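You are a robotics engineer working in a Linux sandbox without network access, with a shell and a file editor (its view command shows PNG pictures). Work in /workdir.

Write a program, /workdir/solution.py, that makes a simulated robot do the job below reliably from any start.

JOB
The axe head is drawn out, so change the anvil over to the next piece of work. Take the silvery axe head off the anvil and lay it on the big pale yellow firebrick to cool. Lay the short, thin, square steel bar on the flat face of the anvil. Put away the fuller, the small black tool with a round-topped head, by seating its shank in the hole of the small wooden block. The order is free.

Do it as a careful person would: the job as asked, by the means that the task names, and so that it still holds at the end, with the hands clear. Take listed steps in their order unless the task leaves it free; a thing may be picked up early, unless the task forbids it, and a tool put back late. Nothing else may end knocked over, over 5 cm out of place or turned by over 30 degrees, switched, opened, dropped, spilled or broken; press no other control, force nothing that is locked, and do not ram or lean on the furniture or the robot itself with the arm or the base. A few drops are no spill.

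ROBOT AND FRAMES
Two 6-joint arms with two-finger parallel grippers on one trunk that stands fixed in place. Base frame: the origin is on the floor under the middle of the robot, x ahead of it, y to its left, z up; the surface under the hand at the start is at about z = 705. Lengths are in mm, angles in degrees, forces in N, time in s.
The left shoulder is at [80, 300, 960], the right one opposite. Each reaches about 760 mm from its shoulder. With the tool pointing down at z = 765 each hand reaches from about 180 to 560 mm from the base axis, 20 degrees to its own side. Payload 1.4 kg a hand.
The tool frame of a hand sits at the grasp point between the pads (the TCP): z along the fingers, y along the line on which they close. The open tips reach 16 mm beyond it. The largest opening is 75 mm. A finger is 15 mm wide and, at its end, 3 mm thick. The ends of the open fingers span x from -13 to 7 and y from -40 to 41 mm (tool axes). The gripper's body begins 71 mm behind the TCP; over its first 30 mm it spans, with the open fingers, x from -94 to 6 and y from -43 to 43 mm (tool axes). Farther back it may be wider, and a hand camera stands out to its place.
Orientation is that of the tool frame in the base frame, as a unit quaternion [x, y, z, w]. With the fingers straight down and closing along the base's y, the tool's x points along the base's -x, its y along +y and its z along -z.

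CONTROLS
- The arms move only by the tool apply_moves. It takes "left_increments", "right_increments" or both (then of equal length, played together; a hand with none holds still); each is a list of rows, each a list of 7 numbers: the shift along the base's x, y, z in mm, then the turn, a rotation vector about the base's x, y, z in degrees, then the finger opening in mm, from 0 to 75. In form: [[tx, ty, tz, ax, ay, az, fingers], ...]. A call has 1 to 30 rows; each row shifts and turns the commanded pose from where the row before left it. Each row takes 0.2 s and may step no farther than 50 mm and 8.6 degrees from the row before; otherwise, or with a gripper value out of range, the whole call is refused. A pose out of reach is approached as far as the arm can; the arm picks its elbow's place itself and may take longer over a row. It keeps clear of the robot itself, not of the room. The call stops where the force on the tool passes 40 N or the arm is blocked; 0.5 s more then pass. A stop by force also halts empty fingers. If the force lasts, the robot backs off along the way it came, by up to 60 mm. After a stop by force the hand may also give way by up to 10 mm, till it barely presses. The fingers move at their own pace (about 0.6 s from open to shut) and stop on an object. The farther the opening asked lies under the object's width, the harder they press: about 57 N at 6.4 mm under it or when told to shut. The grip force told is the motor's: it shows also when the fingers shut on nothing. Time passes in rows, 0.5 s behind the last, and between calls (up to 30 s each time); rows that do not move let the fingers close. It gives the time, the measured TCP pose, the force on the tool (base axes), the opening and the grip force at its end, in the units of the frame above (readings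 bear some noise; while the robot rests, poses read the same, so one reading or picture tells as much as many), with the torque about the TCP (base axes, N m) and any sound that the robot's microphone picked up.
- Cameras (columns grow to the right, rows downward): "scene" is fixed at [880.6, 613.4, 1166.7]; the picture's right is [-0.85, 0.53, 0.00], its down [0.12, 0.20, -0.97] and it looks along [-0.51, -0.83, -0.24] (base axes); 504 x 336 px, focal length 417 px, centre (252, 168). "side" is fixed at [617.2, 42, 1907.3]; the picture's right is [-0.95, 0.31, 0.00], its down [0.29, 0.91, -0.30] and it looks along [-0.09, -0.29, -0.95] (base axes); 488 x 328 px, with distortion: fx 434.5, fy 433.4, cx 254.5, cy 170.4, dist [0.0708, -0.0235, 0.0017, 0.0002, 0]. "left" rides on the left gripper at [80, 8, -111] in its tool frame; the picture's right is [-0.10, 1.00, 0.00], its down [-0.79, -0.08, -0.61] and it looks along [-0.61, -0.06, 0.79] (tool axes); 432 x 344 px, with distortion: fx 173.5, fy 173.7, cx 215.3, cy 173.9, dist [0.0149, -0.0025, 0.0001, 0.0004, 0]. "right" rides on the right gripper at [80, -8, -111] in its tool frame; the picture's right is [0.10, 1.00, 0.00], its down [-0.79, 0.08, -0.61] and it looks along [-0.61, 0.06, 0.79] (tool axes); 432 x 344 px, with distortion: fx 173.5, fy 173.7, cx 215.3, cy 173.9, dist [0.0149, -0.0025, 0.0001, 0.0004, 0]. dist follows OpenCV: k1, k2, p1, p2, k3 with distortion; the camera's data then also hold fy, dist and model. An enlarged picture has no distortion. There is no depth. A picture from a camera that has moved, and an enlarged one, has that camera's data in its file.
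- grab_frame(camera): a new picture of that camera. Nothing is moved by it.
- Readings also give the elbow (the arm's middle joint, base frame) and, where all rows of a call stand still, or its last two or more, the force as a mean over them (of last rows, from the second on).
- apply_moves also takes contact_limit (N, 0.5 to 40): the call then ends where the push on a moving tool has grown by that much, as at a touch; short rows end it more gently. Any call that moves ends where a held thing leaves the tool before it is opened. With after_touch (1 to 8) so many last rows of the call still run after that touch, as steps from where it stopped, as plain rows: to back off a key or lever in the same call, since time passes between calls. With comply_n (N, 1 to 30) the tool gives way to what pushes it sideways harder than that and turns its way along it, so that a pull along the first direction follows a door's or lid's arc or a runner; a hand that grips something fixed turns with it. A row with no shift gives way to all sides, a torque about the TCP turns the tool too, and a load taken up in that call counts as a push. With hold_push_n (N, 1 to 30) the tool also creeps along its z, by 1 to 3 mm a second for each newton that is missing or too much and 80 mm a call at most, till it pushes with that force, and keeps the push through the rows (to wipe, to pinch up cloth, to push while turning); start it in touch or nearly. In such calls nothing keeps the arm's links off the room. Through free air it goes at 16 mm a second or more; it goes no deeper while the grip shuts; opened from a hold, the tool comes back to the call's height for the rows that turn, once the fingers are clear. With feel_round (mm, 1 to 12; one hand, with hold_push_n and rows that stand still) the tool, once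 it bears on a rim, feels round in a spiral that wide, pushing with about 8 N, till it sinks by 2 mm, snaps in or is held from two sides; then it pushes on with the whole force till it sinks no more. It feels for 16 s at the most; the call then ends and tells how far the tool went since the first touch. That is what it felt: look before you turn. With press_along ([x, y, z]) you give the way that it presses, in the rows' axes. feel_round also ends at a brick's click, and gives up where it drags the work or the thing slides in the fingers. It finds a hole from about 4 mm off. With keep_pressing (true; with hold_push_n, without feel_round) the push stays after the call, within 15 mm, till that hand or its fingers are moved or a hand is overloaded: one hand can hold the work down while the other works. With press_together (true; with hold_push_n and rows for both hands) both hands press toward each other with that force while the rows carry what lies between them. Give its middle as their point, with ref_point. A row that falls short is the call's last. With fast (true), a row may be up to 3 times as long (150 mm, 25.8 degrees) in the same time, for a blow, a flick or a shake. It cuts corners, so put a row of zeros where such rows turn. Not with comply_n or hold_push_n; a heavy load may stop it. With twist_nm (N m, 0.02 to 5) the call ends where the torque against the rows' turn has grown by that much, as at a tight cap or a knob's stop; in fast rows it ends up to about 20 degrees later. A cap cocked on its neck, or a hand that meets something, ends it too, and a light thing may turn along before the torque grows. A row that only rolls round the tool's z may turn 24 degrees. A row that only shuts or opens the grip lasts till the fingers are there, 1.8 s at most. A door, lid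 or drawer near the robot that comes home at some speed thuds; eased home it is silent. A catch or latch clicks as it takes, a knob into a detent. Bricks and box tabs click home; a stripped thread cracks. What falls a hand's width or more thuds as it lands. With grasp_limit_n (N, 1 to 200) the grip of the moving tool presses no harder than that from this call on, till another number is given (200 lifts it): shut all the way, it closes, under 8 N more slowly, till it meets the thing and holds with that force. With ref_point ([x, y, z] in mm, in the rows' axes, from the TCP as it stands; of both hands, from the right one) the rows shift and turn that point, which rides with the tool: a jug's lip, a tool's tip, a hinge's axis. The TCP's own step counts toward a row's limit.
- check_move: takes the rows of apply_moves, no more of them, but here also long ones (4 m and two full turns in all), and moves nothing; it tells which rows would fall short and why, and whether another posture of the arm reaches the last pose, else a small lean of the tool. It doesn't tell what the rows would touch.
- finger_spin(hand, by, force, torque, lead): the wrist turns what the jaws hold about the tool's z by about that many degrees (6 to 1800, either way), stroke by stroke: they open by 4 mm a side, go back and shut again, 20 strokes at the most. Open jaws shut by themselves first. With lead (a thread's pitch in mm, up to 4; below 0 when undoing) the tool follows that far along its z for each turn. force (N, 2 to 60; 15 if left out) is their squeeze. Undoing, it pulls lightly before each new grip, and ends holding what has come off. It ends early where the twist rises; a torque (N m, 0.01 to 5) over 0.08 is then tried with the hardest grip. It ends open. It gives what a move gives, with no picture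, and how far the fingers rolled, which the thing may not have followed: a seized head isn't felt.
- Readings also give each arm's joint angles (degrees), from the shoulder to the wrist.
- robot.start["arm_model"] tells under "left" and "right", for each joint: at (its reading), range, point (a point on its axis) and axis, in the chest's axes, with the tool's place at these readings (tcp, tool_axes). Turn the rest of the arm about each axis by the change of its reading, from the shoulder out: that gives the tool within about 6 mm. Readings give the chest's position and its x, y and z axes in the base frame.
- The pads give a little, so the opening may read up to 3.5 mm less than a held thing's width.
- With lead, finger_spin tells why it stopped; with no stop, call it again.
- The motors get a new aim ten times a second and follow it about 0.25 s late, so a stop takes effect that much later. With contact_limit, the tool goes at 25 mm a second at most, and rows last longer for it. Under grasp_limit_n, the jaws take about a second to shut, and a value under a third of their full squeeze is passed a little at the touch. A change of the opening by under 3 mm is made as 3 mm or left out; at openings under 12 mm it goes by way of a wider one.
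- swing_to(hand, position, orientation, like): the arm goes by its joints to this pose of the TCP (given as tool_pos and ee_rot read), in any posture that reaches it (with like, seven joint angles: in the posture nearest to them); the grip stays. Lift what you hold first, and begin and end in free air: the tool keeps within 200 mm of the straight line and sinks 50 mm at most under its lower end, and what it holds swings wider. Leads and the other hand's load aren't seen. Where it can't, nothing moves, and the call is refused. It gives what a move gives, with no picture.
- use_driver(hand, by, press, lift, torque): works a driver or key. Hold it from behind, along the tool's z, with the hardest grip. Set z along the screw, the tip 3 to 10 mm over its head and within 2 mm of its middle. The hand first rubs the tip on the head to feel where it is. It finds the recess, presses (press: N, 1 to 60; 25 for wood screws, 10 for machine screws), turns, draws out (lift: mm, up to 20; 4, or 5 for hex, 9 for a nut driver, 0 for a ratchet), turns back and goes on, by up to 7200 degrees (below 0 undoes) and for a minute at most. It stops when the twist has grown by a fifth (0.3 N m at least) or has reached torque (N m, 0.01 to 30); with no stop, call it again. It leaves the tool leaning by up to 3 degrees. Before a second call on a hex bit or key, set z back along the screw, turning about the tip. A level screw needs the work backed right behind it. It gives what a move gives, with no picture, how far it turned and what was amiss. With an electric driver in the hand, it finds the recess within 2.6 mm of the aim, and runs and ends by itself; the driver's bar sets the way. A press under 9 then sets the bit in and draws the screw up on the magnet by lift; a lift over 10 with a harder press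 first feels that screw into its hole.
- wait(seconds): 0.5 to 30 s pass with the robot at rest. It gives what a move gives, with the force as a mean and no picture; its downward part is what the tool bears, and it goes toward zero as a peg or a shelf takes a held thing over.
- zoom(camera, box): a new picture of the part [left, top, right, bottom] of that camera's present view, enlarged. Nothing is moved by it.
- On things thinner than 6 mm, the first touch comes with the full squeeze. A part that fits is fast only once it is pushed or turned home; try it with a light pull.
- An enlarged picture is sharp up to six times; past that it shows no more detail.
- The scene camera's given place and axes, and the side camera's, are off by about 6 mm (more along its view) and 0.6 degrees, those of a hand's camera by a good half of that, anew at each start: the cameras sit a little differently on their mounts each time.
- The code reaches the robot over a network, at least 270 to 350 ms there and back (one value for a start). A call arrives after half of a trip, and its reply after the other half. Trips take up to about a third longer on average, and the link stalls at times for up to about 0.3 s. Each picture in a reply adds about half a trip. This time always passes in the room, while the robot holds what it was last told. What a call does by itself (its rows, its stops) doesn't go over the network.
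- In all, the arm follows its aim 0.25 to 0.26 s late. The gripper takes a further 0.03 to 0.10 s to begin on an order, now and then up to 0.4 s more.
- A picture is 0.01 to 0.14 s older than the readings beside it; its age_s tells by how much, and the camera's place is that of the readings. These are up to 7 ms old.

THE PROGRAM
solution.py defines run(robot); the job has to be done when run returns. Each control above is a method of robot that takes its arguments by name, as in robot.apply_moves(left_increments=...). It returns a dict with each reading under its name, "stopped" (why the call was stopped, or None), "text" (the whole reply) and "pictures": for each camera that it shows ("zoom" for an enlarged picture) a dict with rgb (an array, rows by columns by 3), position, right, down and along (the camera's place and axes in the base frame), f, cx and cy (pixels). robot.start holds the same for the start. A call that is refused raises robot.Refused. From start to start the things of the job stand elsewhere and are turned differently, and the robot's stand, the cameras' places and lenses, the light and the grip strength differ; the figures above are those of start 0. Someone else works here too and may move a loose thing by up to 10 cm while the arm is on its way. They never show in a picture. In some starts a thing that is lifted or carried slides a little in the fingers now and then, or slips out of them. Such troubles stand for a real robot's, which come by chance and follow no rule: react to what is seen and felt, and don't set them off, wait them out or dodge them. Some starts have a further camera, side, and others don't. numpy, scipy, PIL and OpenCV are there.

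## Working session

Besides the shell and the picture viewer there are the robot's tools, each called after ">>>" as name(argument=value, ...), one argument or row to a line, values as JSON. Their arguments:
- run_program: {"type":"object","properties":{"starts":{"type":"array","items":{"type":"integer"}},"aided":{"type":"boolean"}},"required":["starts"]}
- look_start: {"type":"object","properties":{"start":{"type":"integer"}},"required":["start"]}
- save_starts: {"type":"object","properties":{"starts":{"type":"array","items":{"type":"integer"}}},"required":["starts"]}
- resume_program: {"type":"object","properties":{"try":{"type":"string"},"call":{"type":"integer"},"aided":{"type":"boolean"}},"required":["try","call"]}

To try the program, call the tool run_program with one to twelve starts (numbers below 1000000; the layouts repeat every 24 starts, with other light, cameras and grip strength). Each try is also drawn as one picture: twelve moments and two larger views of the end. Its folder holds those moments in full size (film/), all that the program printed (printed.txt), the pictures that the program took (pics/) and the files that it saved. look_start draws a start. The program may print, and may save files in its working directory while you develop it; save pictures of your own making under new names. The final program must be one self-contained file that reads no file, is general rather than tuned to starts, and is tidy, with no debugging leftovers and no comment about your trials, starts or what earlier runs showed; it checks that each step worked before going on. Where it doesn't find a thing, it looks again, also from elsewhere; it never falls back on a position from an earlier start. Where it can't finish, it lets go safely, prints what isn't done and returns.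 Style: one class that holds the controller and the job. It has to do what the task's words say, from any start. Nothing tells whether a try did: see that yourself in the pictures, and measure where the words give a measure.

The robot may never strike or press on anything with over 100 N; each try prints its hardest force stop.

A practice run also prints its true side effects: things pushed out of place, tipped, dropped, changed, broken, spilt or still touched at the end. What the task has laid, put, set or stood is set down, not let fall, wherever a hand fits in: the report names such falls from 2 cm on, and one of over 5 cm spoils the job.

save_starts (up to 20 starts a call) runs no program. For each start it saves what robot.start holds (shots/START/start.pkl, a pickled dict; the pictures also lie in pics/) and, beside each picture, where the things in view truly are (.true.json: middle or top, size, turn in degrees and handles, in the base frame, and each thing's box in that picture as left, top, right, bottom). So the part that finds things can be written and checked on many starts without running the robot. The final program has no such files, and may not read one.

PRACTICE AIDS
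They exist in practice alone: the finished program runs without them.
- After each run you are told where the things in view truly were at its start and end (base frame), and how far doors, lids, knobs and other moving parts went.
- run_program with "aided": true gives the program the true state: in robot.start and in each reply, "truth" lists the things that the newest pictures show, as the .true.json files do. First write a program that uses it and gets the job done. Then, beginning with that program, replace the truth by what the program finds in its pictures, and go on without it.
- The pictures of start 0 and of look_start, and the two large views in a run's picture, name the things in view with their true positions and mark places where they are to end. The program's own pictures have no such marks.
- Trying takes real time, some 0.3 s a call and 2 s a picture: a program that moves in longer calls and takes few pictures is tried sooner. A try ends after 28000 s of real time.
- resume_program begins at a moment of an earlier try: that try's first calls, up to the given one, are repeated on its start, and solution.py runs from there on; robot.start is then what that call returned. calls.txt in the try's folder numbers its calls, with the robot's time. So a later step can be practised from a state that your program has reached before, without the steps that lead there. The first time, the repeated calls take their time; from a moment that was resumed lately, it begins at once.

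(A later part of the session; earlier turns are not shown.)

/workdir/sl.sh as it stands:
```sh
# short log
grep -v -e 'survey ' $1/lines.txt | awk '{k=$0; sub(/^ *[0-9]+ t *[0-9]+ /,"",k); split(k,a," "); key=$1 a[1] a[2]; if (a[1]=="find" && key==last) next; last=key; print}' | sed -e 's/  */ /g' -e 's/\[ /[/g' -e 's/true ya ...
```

>>> run_program(
  starts=[1,3,4,6],
  aided=true,
)

```text
start 1: the program ran to its end; ended at 423 s after 115 calls; force stops 0; side effects: none; picture: runs/015_start1/film.png
truly, at the start (base frame, mm): axe head forging middle [712.0, -335.0, 926.0], turned -169.0 degrees; yellow firebrick middle [495.0, -141.0, 737.0], turned -135.0 degrees; short square bar middle [580.0, -453.0, 711.0], turned -45.0 degrees; anvil face top [682.0, -331.0, 920.0], turned -79.0 degrees; bottom fuller middle [537.0, 85.0, 740.0], turned -90.0 degrees; hole in the wooden block top [460.0, -389.0, 714.0], turned -135.0 degrees; lid middle [385.0, -470.0, 781.0], turned -135.0 degrees; borax tub middle [385.0, -470.0, 744.0], turned -135.0 degrees; cross-pein hammer middle [665.0, 396.0, 721.0], turned -135.0 degrees; oil tin lid middle [477.0, -598.0, 910.0], turned -135.0 degrees; quench oil tin middle [477.0, -598.0, 800.0], turned -135.0 degrees; ball-pein hammer middle [154.0, -115.0, 717.0], turned -135.0 degrees; forge door middle [166.0, -661.0, 887.0], turned to 0.0 degrees (shut 0.0, open 100.0)
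truly, at the end (base frame, mm): axe head forging middle [483.0, -160.0, 781.0], turned -134.0 degrees; yellow firebrick middle [495.0, -141.0, 737.0], turned -135.0 degrees; short square bar middle [676.0, -331.0, 926.0], turned 1.0 degrees; anvil face top [682.0, -331.0, 920.0], turned -79.0 degrees; bottom fuller middle [459.0, -390.0, 749.0], turned -135.0 degrees; hole in the wooden block top [460.0, -389.0, 714.0], turned -135.0 degrees; cross-pein hammer middle [665.0, 396.0, 721.0], turned -135.0 degrees; lid middle [385.0, -470.0, 781.0], turned -135.0 degrees; oil tin lid middle [477.0, -598.0, 910.0], turned -135.0 degrees; borax tub middle [385.0, -470.0, 744.0], turned -135.0 degrees; quench oil tin middle [477.0, -598.0, 800.0], turned -135.0 degrees; forge door middle [166.0, -661.0, 887.0], turned to 0.0 degrees (shut 0.0, open 100.0)
truly, parts that move: forge door turns from 0 (shut) to 100 (open) degrees: 0 at the start, 0 to 0 on the way, 0 at the end; calliper leg turns from 0 (shut) to 60 (open) degrees: 0 at the start, 0 to 0 on the way, 0 at the end
axe True
bar True
fuller True
calls 115 stops 0 cpu 61

start 3: the program ran to its end; ended at 625 s after 167 calls; force stops 1, the hardest at 40 N; side effects: quench lid on the floor; quench lid was pushed out of place; quench tin was pushed out of place; flux tub was pushed out of place; quench lid was dropped, not set down; picture: runs/015_start3/film.png
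truly, at the start (base frame, mm): axe head forging middle [712.0, -335.0, 926.0], turned -169.0 degrees; yellow firebrick middle [495.0, -141.0, 737.0], turned -135.0 degrees; short square bar middle [580.0, -453.0, 711.0], turned -45.0 degrees; anvil face top [682.0, -331.0, 920.0], turned -79.0 degrees; bottom fuller middle [537.0, 85.0, 740.0], turned -90.0 degrees; hole in the wooden block top [460.0, -389.0, 714.0], turned -135.0 degrees; lid middle [385.0, -470.0, 781.0], turned -135.0 degrees; borax tub middle [385.0, -470.0, 744.0], turned -135.0 degrees; cross-pein hammer middle [665.0, 396.0, 721.0], turned -135.0 degrees; oil tin lid middle [477.0, -598.0, 910.0], turned -135.0 degrees; quench oil tin middle [477.0, -598.0, 800.0], turned -135.0 degrees; ball-pein hammer middle [154.0, -115.0, 717.0], turned -135.0 degrees; forge door middle [166.0, -661.0, 887.0], turned to 0.0 degrees (shut 0.0, open 100.0)
truly, at the end (base frame, mm): axe head forging middle [489.0, -160.0, 781.0], turned -126.0 degrees; yellow firebrick middle [495.0, -141.0, 737.0], turned -135.0 degrees; short square bar middle [677.0, -332.0, 926.0], turned -9.0 degrees; anvil face top [682.0, -331.0, 920.0], turned -79.0 degrees; bottom fuller middle [459.0, -390.0, 749.0], turned -136.0 degrees; hole in the wooden block top [460.0, -389.0, 714.0], turned -135.0 degrees; cross-pein hammer middle [665.0, 396.0, 721.0], turned -135.0 degrees; lid middle [323.0, -483.0, 781.0], turned -137.0 degrees; borax tub middle [323.0, -483.0, 744.0], turned -137.0 degrees; quench oil tin middle [426.0, -607.0, 800.0], turned -108.0 degrees; forge door middle [166.0, -661.0, 887.0], turned to 0.0 degrees (shut 0.0, open 100.0)
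truly, parts that move: forge door turns from 0 (shut) to 100 (open) degrees: 0 at the start, 0 to 0 on the way, 0 at the end
axe True
bar True
fuller True
calls 167 stops 1 cpu 71

start 4: the program ran to its end; ended at 499 s after 144 calls; force stops 0; side effects: none; picture: runs/015_start4/film.png
truly, at the start (base frame, mm): axe head forging middle [712.0, -406.0, 926.0], turned -169.0 degrees; yellow firebrick middle [495.0, -212.0, 737.0], turned -135.0 degrees; short square bar middle [580.0, -523.0, 711.0], turned -45.0 degrees; anvil face top [682.0, -401.0, 920.0], turned -79.0 degrees; bottom fuller middle [537.0, 14.0, 740.0], turned -90.0 degrees; hole in the wooden block top [460.0, -460.0, 714.0], turned -135.0 degrees; cross-pein hammer middle [665.0, 326.0, 721.0], turned -135.0 degrees; lid middle [385.0, -541.0, 781.0], turned -135.0 degrees; borax tub middle [385.0, -541.0, 744.0], turned -135.0 degrees; ball-pein hammer middle [154.0, -186.0, 717.0], turned -135.0 degrees; oil tin lid middle [477.0, -668.0, 910.0], turned -135.0 degrees; quench oil tin middle [477.0, -668.0, 800.0], turned -135.0 degrees
truly, at the end (base frame, mm): axe head forging middle [486.0, -224.0, 781.0], turned -137.0 degrees; yellow firebrick middle [495.0, -212.0, 737.0], turned -135.0 degrees; short square bar middle [668.0, -408.0, 926.0], turned -9.0 degrees; anvil face top [682.0, -401.0, 920.0], turned -79.0 degrees; bottom fuller middle [460.0, -459.0, 749.0], turned 135.0 degrees; hole in the wooden block top [460.0, -460.0, 714.0], turned -135.0 degrees; cross-pein hammer middle [665.0, 326.0, 721.0], turned -135.0 degrees; lid middle [385.0, -541.0, 781.0], turned -135.0 degrees; oil tin lid middle [477.0, -668.0, 910.0], turned -135.0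 degrees; borax tub middle [385.0, -541.0, 744.0], turned -135.0 degrees; quench oil tin middle [477.0, -668.0, 800.0], turned -135.0 degrees; forge door middle [166.0, -732.0, 887.0], turned to 0.0 degrees (shut 0.0, open 100.0); ball-pein hammer middle [154.0, -186.0, 717.0], turned -135.0 degrees
truly, parts that move: forge door turns from 0 (shut) to 100 (open) degrees: 0 at the start, 0 to 0 on the way, 0 at the end; calliper leg turns from 0 (shut) to 60 (open) degrees: 0 at the start, 0 to 0 on the way, 0 at the end
axe True
bar True
fuller True
calls 144 stops 0 cpu 62

start 6: the program ran to its end; ended at 601 s after 156 calls; force stops 0; side effects: none; picture: runs/015_start6/film.png
truly, at the start (base frame, mm): axe head forging middle [712.0, -335.0, 926.0], turned -169.0 degrees; yellow firebrick middle [495.0, -141.0, 737.0], turned -135.0 degrees; short square bar middle [580.0, -453.0, 711.0], turned -45.0 degrees; anvil face top [682.0, -331.0, 920.0], turned -79.0 degrees; bottom fuller middle [537.0, 85.0, 740.0], turned -90.0 degrees; hole in the wooden block top [460.0, -389.0, 714.0], turned -135.0 degrees; lid middle [385.0, -470.0, 781.0], turned -135.0 degrees; borax tub middle [385.0, -470.0, 744.0], turned -135.0 degrees; cross-pein hammer middle [665.0, 396.0, 721.0], turned -135.0 degrees; oil tin lid middle [477.0, -598.0, 910.0], turned -135.0 degrees; quench oil tin middle [477.0, -598.0, 800.0], turned -135.0 degrees; ball-pein hammer middle [154.0, -115.0, 717.0], turned -135.0 degrees
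truly, at the end (base frame, mm): axe head forging middle [491.0, -148.0, 781.0], turned -136.0 degrees; yellow firebrick middle [495.0, -141.0, 737.0], turned -135.0 degrees; short square bar middle [676.0, -334.0, 926.0], turned 2.0 degrees; anvil face top [682.0, -331.0, 920.0], turned -79.0 degrees; bottom fuller middle [460.0, -389.0, 749.0], turned 134.0 degrees; hole in the wooden block top [460.0, -389.0, 714.0], turned -135.0 degrees; cross-pein hammer middle [665.0, 396.0, 721.0], turned -135.0 degrees; lid middle [385.0, -470.0, 781.0], turned -135.0 degrees; oil tin lid middle [477.0, -598.0, 910.0], turned -135.0 degrees; borax tub middle [385.0, -470.0, 744.0], turned -135.0 degrees; quench oil tin middle [477.0, -598.0, 800.0], turned -135.0 degrees; forge door middle [166.0, -661.0, 887.0], turned to 0.0 degrees (shut 0.0, open 100.0)
truly, parts that move: forge door turns from 0 (shut) to 100 (open) degrees: 0 at the start, 0 to 0 on the way, 0 at the end
axe True
bar True
fuller True
calls 156 stops 0 cpu 72
```

```bash
cd /workdir; grep survey runs/015_start3/lines.txt | cut -c1-80; sh sl.sh runs/015_start3 130 | grep -v "held fuller\|rec block"
```

```text
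 14 t  32 survey     brick  [ 492.5 -140.7  733.5] yaw 45 tilt 0 s 0.70  err [-2
 14 t  32 survey     block  [ 456.1 -388.2  725.8] yaw 45 tilt 0 s 0.49
 14 t  32 survey     anvil  [ 666.7 -281.9  915.3] yaw -79 tilt 0 s 0.63
 14 t  32 survey     axe    [ 709.2 -334.7  922.2] yaw 12 tilt 0 s 0.60  err [-2
 14 t  32 survey     bar    [ 575.8 -452.9  709.4] yaw 135 tilt 0 s 0.37  err [-
 14 t  32 survey     fuller [534.9  86.5 737.2] yaw 178 tilt 0 s 0.56  err [-2.1
 18 t 65 find axe [711.2 -335. 919.8] y 11 t 0 s 0.61 err [-0.8 0. -6.2] T -169 t 0
 18 t 65 plan right axe [722.1 -332.7 936.8] y -162 t 120 s 6.48
 21 t 80 rec axe [717.6 -330.8 921.1] y 12 t 0 s 0.64 err [5.6 4.2 -4.9] T -169 t 0
 24 t 93 grasp axe [717.1 -329.7 921.5] y 12 t 0 s 0.00 gaps [75.1, 75.1]
 28 t 102 held axe [711.7 -329.4 946. ] y 13 t 3 s 0.48 err [5.7 3.6 0. ] T -169 t 3 ch [-2.9 -0.8 -3. ] [-1.7 0.1 0. ]
 28 t 102 goal axe [483.8 -149.5 776.1] y 45 t 3 s 3.49
 31 t 116 rec brick [493.8 -138.7 731.3] y 45 t 0 s 0.74 err [-1.2 2.3 -5.7] T -135 t 0
 32 t 116 held axe [478.2 -150.8 862.7] y 43 t 1 s 0.46 err [3.2 5.2 -0.3] T -138 t 1 ch [0.1 0.3 0.1] [0.9 0.5 0.4]
 32 t 116 goal axe [479.8 -158.6 773.9] y 55 t 3 s 2.71
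 lag 8 [10.4 3.3 15.7]
 39 t 149 laid axe [490.8 -153.6 782.8] y 56 t 6 s 0.00 gaps [30.3, 75.1]
 46 t 170 find axe [485.9 -160.5 777. ] y 54 t 6 s 0.63 err [-3.1 -0.5 -4. ] T -126 t 4
 50 t 183 find bar [576.7 -452.3 706.4] y 135 t 0 s 0.56 err [-3.3 0.7 -4.6] T -45 t 0
 50 t 183 plan right bar [576.7 -452.3 722. ] y 135 t 150 s 8.59
 54 t 200 rec bar [576.4 -452.6 708.2] y 135 t 0 s 0.54 err [-3.6 0.4 -2.8] T -45 t 0
 56 t 212 grasp bar [582.1 -453.4 707.8] y 135 t 1 s 0.00 gaps [44.5, 75.1]
 64 t 231 find bar [558.3 -548.6 706.3] y 132 t 0 s 0.52 err [-2.7 -0.6 -4.7] T -48 t 0
 64 t 231 plan right bar [558.3 -548.6 722. ] y 132 t 140 s 11.58
 71 t 267 rec bar [552.4 -554.1 704.8] y 131 t 0 s 0.49 err [-8.6 -6.1 -6.2] T -48 t 0
 73 t 279 grasp bar [577.6 -534.9 706.9] y 133 t 4 s 0.00 gaps [43.2, 75.1]
 81 t 301 find bar [543.6 -558.8 706.7] y 131 t 0 s 0.46 err [-2.4 -0.8 -4.3] T -49 t 0
 81 t 301 plan right bar [543.6 -558.8 722. ] y 131 t 145 s 13.81
 STOP 82 'stopped in row 23 (right hand): the force on the tool passed its limit at 40 N (the readin'
 90 t 332 find bar [561.6 -541.1 706.1] y 146 t 0 s 0.62 err [-2.4 -0.1 -4.9] T -34 t 0
 90 t 332 plan right bar [561.6 -541.1 722. ] y 146 t 140 s 13.35
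 93 t 345 rec bar [562.9 -542. 708.7] y 146 t 0 s 0.58 err [-1.1 -1. -2.3] T -34 t 0
 96 t 360 grasp bar [566.7 -544.4 706.7] y 145 t 1 s 0.00 gaps [43.9, 75.1]
100 t 368 held bar [564.1 -541.9 734.4] y 146 t 1 s 0.84 err [0.1 -1.9 -3.6] T -34 t 1 ch [-1.2 -0. 2.2] [-0.6 1.1 0.3]
100 t 368 goal bar [676.8 -329.9 927.8] y 171 t 9 s 1.87
103 t 377 held bar [679.6 -332.2 1010.5] y 171 t 6 s 0.66 err [5.6 1.8 -13.5] T -10 t 13 ch [5.2 0.7 6.9] [-0.5 6.1 0.1]
103 t 377 goal bar [676.8 -329.9 923.7] y 171 t 3 s 0.29
 lag 8 [1.1 0.2 2.3]
 lag 16 [2.8 -0.7 11.1]
109 t 405 laid bar [680.8 -330.9 919.6] y 171 t 5 s 0.00 gaps [11.2, 75.1]
116 t 421 find bar [679.7 -331.4 919.6] y 170 t 0 s 0.70 err [2.7 0.6 -6.4] T -9 t 0
120 t 430 find fuller [534.9 85.5 736.6] y -180 t 0 s 0.66 err [-2.1 0.5 -3.4] T -90 t 0
120 t 430 plan right fuller [557.1 85.6 726.8] y -180 t 135 s 7.64
123 t 446 rec fuller [537.8 86.1 737.7] y 180 t 0 s 0.79 err [0.8 1.1 -2.3] T -90 t 0
126 t 460 grasp fuller [537.2 86.2 738. ] y 180 t 0 s 0.00 gaps [75.1, 75.1]
130 t 468 goal fuller [456.1 -388.2 754.8] y 135 t 0 s 4.23
135 t 489 goal fuller [458.8 -391.5 751.3] y 135 t 0 s 2.50
 end [-7. 0.2 12.9]
 end [-8.8 2.4 3.9]
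 end [-2.1 -2.3 7.9]
 end [-2.1 -0.8 6.8]
 depth [-0.4 -0. -12.1]
 seated [0.2 -1.2 -28.1]
159 t 591 laid fuller [459.4 -393.5 751.7] y 135 t 0 s 0.00 gaps [39.8, 75.1]
166 t 611 find fuller [457. -389.2 747.2] y 134 t 0 s 0.54 err [-2. 0.8 -1.8] T -136 t 0
errors [array([-2.1, 0. , -1.8, 0.8, -0.5, 5.8]), array([0., 0., 0., 0., 0., 0.])]
```

View /workdir/runs/015_start3/film.png

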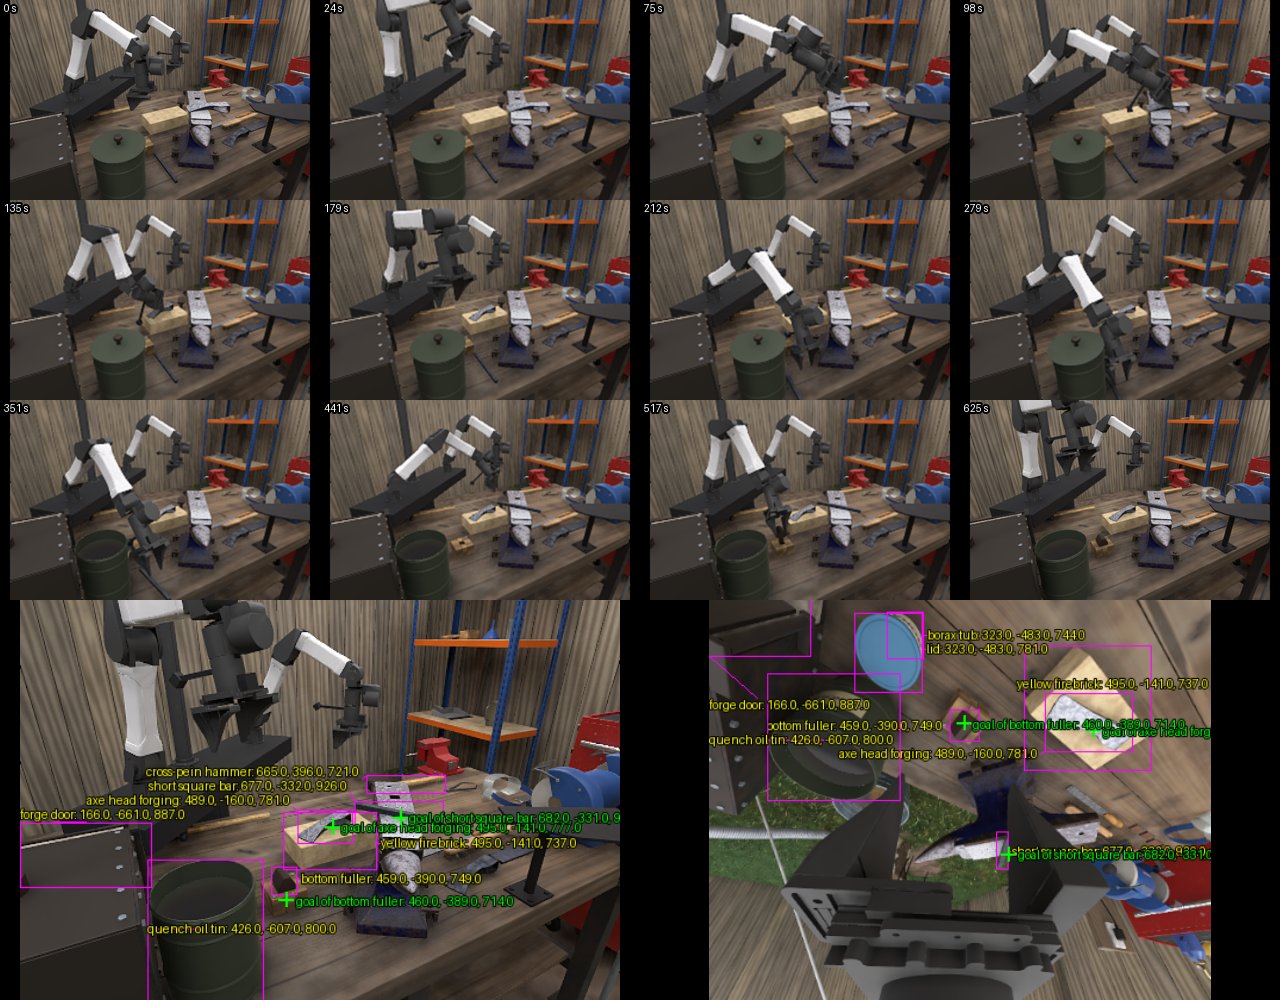

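```bash
cd /workdir && wc -l src/*.py dev.py && cat src/a_kin.py src/b_cal.py
```

```text
  181 src/a_kin.py
  188 src/b_cal.py
   82 src/c_fit.py
   79 src/d_things.py
  114 src/e_find.py
   83 src/f_plan.py
  536 src/g_job.py
   39 dev.py
 1302 total
"""Change the anvil over: axe head to the firebrick, bar to the anvil, fuller to its block.

The hand cameras do all the seeing.  Matched features calibrate each arm, the things are found
by fitting their shapes to the pictures, and every grasp and set-down is planned from those fits.
Lengths are in mm and angles in degrees; a pose is a 4 x 4 matrix in the base frame.
"""
from itertools import product
from types import SimpleNamespace as Record

import cv2
import numpy as np
from scipy import ndimage
from scipy.spatial import ConvexHull, cKDTree
from scipy.spatial.transform import Rotation

X, Y, Z = np.eye(3)
JOINTS = [0, 1, 3, 4, 5, 6]
FRICTION_LAG = np.array([0.22, 0.65, -0.5, 0.45, 0.35, 0.38])  # degrees
JOINT_LEVER = np.array([9, 9, 7, 5, 5, 4])  # mm per degree
JOINT_GIVE = np.array([0.7, 0.7, 0.7, 5.7, 5.7, 5.7])  # degrees per N m
TRUNK_X = 195.0  # a low hand's camera has to stay this far ahead of the robot's middle
ELBOW_BENT = 31.0  # with a straighter elbow the force readings run wild
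LINK_KG = (1.3, 1.0, 0.5, 0.9)
BENCH_Z = 705.0
ANVIL_TOP, BLOCK_TOP, SHANK = 215.0, 44.0, 36.4
STAND_OFF, LIFT, OVERLOOK = 55.0, 35.0, 90.0  # back from a grasp, up from it, and up from a goal
MAP_LOW, MAP_HIGH, MAP_STEP = np.array([0, -860]), np.array([940, 860]), 8.0

# An arm's errors: joint offsets, joint sag per N m, shift and turn of the camera on its mount.
ERROR_GUESS = np.array([0] * 6 + [0, 0.03, 0.02, 0.4, 0.2, 0] + [0.0] * 6)
ERROR_SPREAD = np.array([0.1, 0.1, 0.1, 3, 3, 3] + [1e-3, 0.02, 0.02, 0.1, 0.15, 0.1] + [1.5, 1.5, 6] + [0.3] * 3)
SLACK_SPREAD = 0.12
REGRASP = 4.0  # what one more grasp costs in a plan
SURE = 0.4  # the score from which a fit is believed
IN_HAND = (4, 1.5, 4, 3, 8, 3)
RESTING = (20, 20, 3, 0.1, 0.1, 15)  # how freely a resting thing shifts and turns in a fit

# Where a hand looks over the bench from: heading, radius, height, lean and roll.
SURVEY = [(-32, 360, 360, 20, 0), (-20, 350, 290, 4, 0), (-14, 470, 370, 34, -55), (-4, 440, 330, 24, 60),
          (8, 340, 380, 22, 0), (24, 350, 290, 5, -30), (38, 440, 320, 28, 10)]


# ---------------------------------------------------------------- geometry

def unit(v):
    return v / np.maximum(np.linalg.norm(v, axis=-1, keepdims=True), 1e-12)


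def dot(a, b):
    return (a * b).sum(-1)


def wrap(angle, period=360.0):
    return (angle + period / 2) % period - period / 2


def pose(place=(0, 0, 0), turn=(0, 0, 0)):
    """Poses from places and rotation vectors."""
    place, turn = np.broadcast_arrays(np.asarray(place, float), np.asarray(turn, float))
    out = np.zeros(place.shape[:-1] + (4, 4))
    matrices = Rotation.from_rotvec(np.radians(turn).reshape(-1, 3)).as_matrix()
    out[..., :3, :3] = matrices.reshape(place.shape + (3,))
    out[..., :3, 3] = place
    out[..., 3, 3] = 1
    return out


def spin(axis, angle, through=(0, 0, 0)):
    """Turns about an axis through a point."""
    out = pose(turn=np.asarray(angle, float)[..., None] * axis)
    out[..., :3, 3] = through - turned(out, through)
    return out


def turned(frame, vectors):
    return (frame[..., :3, :3] @ np.asarray(vectors, float)[..., None])[..., 0]


def placed(frame, points):
    return turned(frame, points) + frame[..., :3, 3]


def inverse(frame):
    out = np.zeros_like(frame)
    out[..., :3, :3] = np.swapaxes(frame[..., :3, :3], -1, -2)
    out[..., :3, 3] = -turned(out, frame[..., :3, 3])
    out[..., 3, 3] = 1
    return out


def nudged(frame, change):
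    """A pose shifted, and turned about its own origin, along the base axes."""
    out = pose(turn=change[..., 3:]) @ frame
    out[..., :3, 3] = frame[..., :3, 3] + change[..., :3]
    return out


def turn_between(a, b):
    """Rotation vectors, in base axes, that take poses a to poses b."""
    change = b[..., :3, :3] @ np.swapaxes(a[..., :3, :3], -1, -2)
    turns = Rotation.from_matrix(change.reshape(-1, 3, 3)).as_rotvec(degrees=True)
    return turns.reshape(change.shape[:-1])


def angle_about(axis, a, b):
    return np.degrees(np.arctan2(dot(axis, np.cross(a, b)), dot(a, b) - dot(a, axis) * dot(b, axis)))


def hand_pose(place, heading, lean, roll=0.0):
    """The tool leaning from straight down toward a heading, then rolled about its own z."""
    return pose(place) @ spin(Z, heading) @ spin(Y, 180 - np.asarray(lean, float)) @ spin(Z, roll)


def backed_off(tool):
    return pose(LIFT * Z) @ tool @ pose(-STAND_OFF * Z)


def between(a, b, step=30.0, turn=6.0):
    """Poses along the straight way from a to b, without a."""
    shift, rotation = b[:3, 3] - a[:3, 3], turn_between(a, b)
    count = max(1, int(np.ceil(max(np.linalg.norm(shift) / step, np.linalg.norm(rotation) / turn))))
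    return nudged(a, np.arange(1, count + 1)[:, None] / count * np.concatenate([shift, rotation]))


# ---------------------------------------------------------------- arm kinematics

def arm_from(start, hand):
    model, chest = start["arm_model"][hand], np.array(start["chest position"])
    arm = Record(name=hand, at=np.array(model["at"])[JOINTS], limits=np.array(model["range"])[JOINTS],
                 points=np.array(model["point"])[JOINTS] + chest, axes=unit(np.array(model["axis"])[JOINTS]))
    axes = Rotation.from_matrix(np.array(model["tool_axes"]).T).as_rotvec(degrees=True)
    arm.tool = pose(np.array(model["tcp"]) + chest, axes)
    arm.limits[2, 0] = ELBOW_BENT
    arm.base = arm.points[0]
    arm.wrist = arm.points[4] + arm.axes[4] * dot(arm.points[5] - arm.points[4], arm.axes[4])
    arm.home = backward(arm, hand_pose([arm.base[0] + 340, arm.base[1], BENCH_Z + 180], 0, 0))
    return arm


def forward(arm, q):
    """Tool poses, and the joints' points and axes, for joint angles."""
    frame, points, axes = pose(np.zeros(np.shape(q)[:-1] + (3,))), [], []
    for i in range(6):
        points.append(placed(frame, arm.points[i]))
        axes.append(turned(frame, arm.axes[i]))
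        frame = frame @ spin(arm.axes[i], q[..., i] - arm.at[i], arm.points[i])
    return frame @ arm.tool, np.stack(points, -2), np.stack(axes, -2)


def backward(arm, tool):
    """Joint angles (elbow up) for tool poses; the elbow angle goes negative beyond the reach."""
    (a1, a2, _, _, a5, a6), (p1, p2, p3, p4) = arm.axes, arm.points[:4]
    motion = tool @ inverse(arm.tool)
    d1 = angle_about(a1, arm.wrist - p1, placed(motion, arm.wrist) - p1)
    motion = spin(a1, -d1, p1) @ motion
    roll_axis = turned(motion, a6)
    side = np.degrees(np.arcsin(np.clip(dot(roll_axis, a2), -1, 1)) - np.arcsin(dot(a6, a2)))
    d5 = side * np.sign(dot(np.cross(a5, a6), a2))
    pitch = angle_about(a2, turned(spin(a5, d5), a6), roll_axis)
    d6 = angle_about(a6, a5, turned(inverse(spin(a2, pitch) @ spin(a5, d5)) @ motion, a5))
    span = placed(motion, arm.wrist) - turned(spin(a2, pitch), arm.wrist - p4) - p2
    upper, fore, length = np.linalg.norm(p3 - p2), np.linalg.norm(p4 - p3), np.linalg.norm(span, axis=-1)
    bend = np.degrees(np.arccos(np.clip((length ** 2 - upper ** 2 - fore ** 2) / (2 * upper * fore), -1, 1)))
    d3 = bend - angle_about(a2, p3 - p2, p4 - p3)
    d2 = angle_about(a2, p3 - p2 + turned(spin(a2, d3), p4 - p3), span)
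    q = wrap(arm.at + np.stack([d1, d2, d3, pitch - d2 - d3, d5, d6], -1))
    q[..., 2] = arm.at[2] + d3 - np.maximum(length - upper - fore, 0)
    return q


def gravity_torques(arm, q, load):
    """Torques (N m) that the links and a load (kg) at the TCP put on the joints."""
    tool, points, axes = forward(arm, q)
    p = np.moveaxis(points, -2, 0)
    centres = [(p[1] + p[2]) / 2, (p[2] + p[3]) / 2, p[4], p[5] + 50 * tool[..., :3, 2], tool[..., :3, 3]]
    torques = np.zeros(np.shape(q))
    for centre, kg, last in zip(centres, LINK_KG + (load,), (1, 2, 3, 5, 5)):
        moment = dot(np.cross(centre[..., None, :] - points, -0.0098 * Z), axes)
        torques += np.asarray(kg)[..., None] * moment * (np.arange(6) <= last)
    return torques


# ---------------------------------------------------------------- solids

def solid(points):
    """A convex solid: its corners, face planes and the edges with the two faces beside each."""
    hull = ConvexHull(np.asarray(points, float))
    edges = [(*(set(hull.simplices[i]) & set(hull.simplices[j])), i, j)
             for i, others in enumerate(hull.neighbors) for j in others
             if i < j and dot(hull.equations[i, :3], hull.equations[j, :3]) < 0.9995]
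    edges = np.array(edges)
    return Record(corners=hull.points[hull.vertices], planes=np.unique(hull.equations.round(5), axis=0),
                  ends=hull.points[edges[:, :2]], sides=hull.equations[edges[:, 2:], :3])


def corners(xs, ys, zs):
    return list(product(xs, ys, zs))


def depth_outside(solids, points):
    """How far points lie outside the nearest of some solids (negative inside)."""
    return np.min([(points @ s.planes[:, :3].T + s.planes[:, 3]).max(-1) for s in solids], axis=0)


def hidden(solids, eye, points, slack=1.0):
    """Which points are screened from the eye by solids (all in one frame)."""
    out = np.zeros(points.shape[:-1], bool)
    for s in solids:
        height = s.planes[:, :3] @ eye + s.planes[:, 3] + slack
        rate = (points - eye) @ s.planes[:, :3].T
        meet = -height / np.where(np.abs(rate) < 1e-9, 1e-9, rate)
        enter, leave = np.where(rate < 0, meet, 0).max(-1), np.where(rate < 0, 1, meet).min(-1)
        out |= np.maximum(enter, 0) < np.minimum(leave, 1)
    return out


def hand_solids(gap):
    """The gripper in its tool frame: finger tips, finger roots, slides, body and wrist."""
    sections = [(16, -9, 3.5), (-6, -17, 8), (-34, -40, 17), (-58, -90, 33), (-74, -94, 33)]
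    parts = [solid([p for z, x, thick in pair for p in corners((x, 7), (side * gap / 2, side * (gap / 2 + thick)), [z])])
             for pair in zip(sections, sections[1:]) for side in (-1, 1)]
    return parts + [solid(corners((-94, 8), (-46, 46), (-101, -66))), solid(corners((-80, -8), (-36, 36), (-200, -101)))]


# ---------------------------------------------------------------- pictures

def view_from(picture, camera):
    """A pinhole view from a camera pose whose axes are the picture's right, down and along."""
    rgb, f, centre = picture["rgb"], float(picture["f"]), np.array([picture["cx"], picture["cy"]], float)
    if picture.get("dist") is not None:
        lens = np.array([[f, 0, centre[0]], [0, f, centre[1]], [0, 0, 1]])
        real = lens.copy()
        real[1, 1] = picture.get("fy", f)
        maps = cv2.initUndistortRectifyMap(real, np.array(picture["dist"], float), None, lens, rgb.shape[1::-1], cv2.CV_32FC1)
        rgb = cv2.remap(rgb, *maps, cv2.INTER_CUBIC, borderMode=cv2.BORDER_REPLICATE)
    tone = np.log(rgb.astype(np.float32) + 12)
    return Record(rgb=rgb, tone=tone, soft=cv2.GaussianBlur(tone, (0, 0), 0.5 + f / 600), f=f, centre=centre, pose=camera)


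def reported_camera(picture):
    axes = np.column_stack([picture[k] for k in ("right", "down", "along")])
    return pose(picture["position"], Rotation.from_matrix(axes).as_rotvec(degrees=True))


def project(view, points):
    local = (points - view.pose[:3, 3]) @ view.pose[:3, :3]
    return view.f * local[..., :2] / np.maximum(local[..., 2:], 1e-3) + view.centre


def sight_lines(view, pixels):
    """Unit rays through pixels, in the camera's axes."""
    return unit(np.concatenate([(pixels - view.centre) / view.f, np.ones(pixels.shape[:-1] + (1,))], -1))


def sample(image, pixels):
    """Bilinear samples of an image at pixels of any shape; zero outside it."""
    flat = np.clip(pixels.reshape(-1, 2), -1e4, 1e4).astype(np.float32)
    padded = np.resize(flat, (len(flat) // 1024 + 1, 1024, 2))
    values = cv2.remap(image, padded, None, cv2.INTER_LINEAR)
    return values.reshape((-1,) + image.shape[2:])[:len(flat)].reshape(pixels.shape[:-1] + image.shape[2:])


def shadow_of(view, solids, frame):
    """The pixels that solids cover."""
    mask = np.zeros(view.rgb.shape[:2], np.uint8)
    for s in solids:
        points = placed(frame, s.corners)
        if ((points - view.pose[:3, 3]) @ view.pose[:3, 2]).min() > 5:
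            cv2.fillConvexPoly(mask, cv2.convexHull(np.int32(project(view, points) * 8)), 1, shift=3)
    return mask


def clear_of(view, solids, frame):
    """The pixels that are well clear of solids."""
    return 1 - cv2.dilate(shadow_of(view, solids, frame), np.ones((2 * int(view.f * 0.015) + 1,) * 2)).astype(np.float32)


def find_features(view):
    grey = np.uint8(255 * (cv2.cvtColor(view.rgb, cv2.COLOR_RGB2GRAY) / 255) ** 0.6)
    sift = cv2.SIFT_create(900, contrastThreshold=0.008, edgeThreshold=8, enable_precise_upscale=True)
    spots, marks = sift.detectAndCompute(grey, np.uint8(view.clear > 0.5))
    if len(spots) < 2:
        return np.zeros((0, 3)), np.zeros((0, 128), np.float32)
    return sight_lines(view, np.array([s.pt for s in spots])), np.sqrt(marks / marks.sum(1, keepdims=True))


def match_features(a, b, gate):
    """Pairs of rays that show the same spot, agreeing with the known poses within a gate (radians)."""
    if min(len(a.rays), len(b.rays)) < 10:
        return np.zeros((0, 2, 3))
    likeness = a.marks @ b.marks.T
    best = likeness.argmax(1)
    second, first = np.sqrt(np.maximum(2 - 2 * np.partition(likeness, -2, axis=1)[:, -2:], 1e-9)).T
    keep = (first < 0.8 * second) & (likeness.argmax(0)[best] == np.arange(len(best)))
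    pairs = np.stack([a.rays[keep], b.rays[best[keep]]], 1)
    pairs = pairs[np.abs(ray_misses(pairs, a.pose, b.pose)) < gate]
    if len(pairs) < 10:
        return pairs[:0]
    if gate > 0.02:
        flat = pairs[..., :2] / pairs[..., 2:]
        _, good = cv2.findEssentialMat(flat[:, 0].copy(), flat[:, 1].copy(), np.eye(3), cv2.USAC_MAGSAC, 0.999, 0.006)
        pairs = pairs[:0] if good is None or good.sum() < 10 else pairs[good.ravel() > 0]
    return pairs[::len(pairs) // 120 + 1]


def ray_misses(pairs, a, b):
    """The angles by which pairs of rays from cameras a and b miss each other."""
    ray_a, ray_b, line = turned(a, pairs[:, 0]), turned(b, pairs[:, 1]), unit(b[..., :3, 3] - a[..., :3, 3])
    normal_a, normal_b = np.cross(ray_a, line), np.cross(ray_b, line)
    return dot(normal_a, ray_b) / np.sqrt(dot(normal_a, normal_a) + dot(normal_b, normal_b) + 1e-9)


# ---------------------------------------------------------------- arm calibration

def corrected(arm):
    """The arm with its calibrated joint offsets; its home place is taken to be as read."""
    actual = Record(at=arm.at - arm.error[:6], points=arm.points, axes=arm.axes, tool=arm.tool)
    shift = (forward(arm, arm.home)[0] - forward(actual, arm.home)[0])[:3, 3] * (X + Y)
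    actual.points, actual.wrist, actual.tool = arm.points + shift, arm.wrist + shift, pose(shift) @ arm.tool
    return actual


def extra_torques(arm, q, load):
    return gravity_torques(arm, q, load) - gravity_torques(arm, arm.home, 0.0)


def sag(arm, q, load):
    return arm.error[6:12] * extra_torques(arm, q, load)


def station_cameras(arm):
    """True camera poses at the arm's picture stations, and how the errors and the slack move them."""
    q, slack, mount, load = (np.array([getattr(view, k) for view in arm.stations]) for k in ("q", "slack", "mount", "load"))
    tool, points, axes = forward(corrected(arm), q + sag(arm, q, load) + slack)
    cameras = tool @ mount @ pose(arm.error[12:15], arm.error[15:])
    by_joint = np.concatenate([np.cross(np.radians(axes), cameras[:, None, :3, 3] - points), axes], -1)
    chain = np.zeros((len(q), 6, len(arm.error) + 6 * len(q)))
    for i, (camera, joints, torques) in enumerate(zip(cameras, by_joint, extra_torques(arm, q, load))):
        chain[i, :, :18] = np.hstack([joints.T, joints.T * torques, np.kron(np.eye(2), camera[:3, :3])])
        chain[i, :, 18 + 6 * i:24 + 6 * i] = joints.T
    return cameras, chain.reshape(6 * len(q), -1)


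def calibrate(arm, scales):
    """Adjust the arm's errors till the matched features meet, at shrinking robust scales (radians)."""
    size = 6 * len(arm.stations)
    weight = np.concatenate([ERROR_SPREAD, np.full(size, SLACK_SPREAD)]) ** -2.0
    first, second = arm.links.T
    columns = np.column_stack([6 * first[:, None] + np.arange(6), 6 * second[:, None] + np.arange(6)])
    for scale in scales if len(arm.pairs) else ():
        cameras, chain = station_cameras(arm)
        misses = ray_misses(arm.pairs, cameras[first], cameras[second])
        slopes = np.zeros((len(misses), 12))
        for k, step in enumerate(np.eye(6) * 1e-3):
            moved = nudged(cameras, step)
            slopes[:, k] = (ray_misses(arm.pairs, moved[first], cameras[second]) - misses) * 1e3
            slopes[:, 6 + k] = (ray_misses(arm.pairs, cameras[first], moved[second]) - misses) * 1e3
        trusted = slopes * (0.25 / (scale * (1 + (misses / scale / 1.5) ** 2)) ** 2)[:, None]
        normal = np.bincount((columns[:, :, None] * size + columns[:, None]).ravel(),
                             (trusted[:, :, None] * slopes[:, None]).ravel(), size * size).reshape(size, size)
        pull = np.bincount(columns.ravel(), (trusted * misses[:, None]).ravel(), size)
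        state = np.concatenate([arm.error - ERROR_GUESS] + [s.slack for s in arm.stations])
        state -= np.linalg.solve(chain.T @ normal @ chain + np.diag(weight), chain.T @ pull + weight * state)
        arm.error = ERROR_GUESS + state[:18]
        for station, slack in zip(arm.stations, state[18:].reshape(-1, 6)):
            station.slack = slack
    arm.actual = corrected(arm)
    for view, camera in zip(arm.stations, station_cameras(arm)[0]):
        view.pose = camera
```

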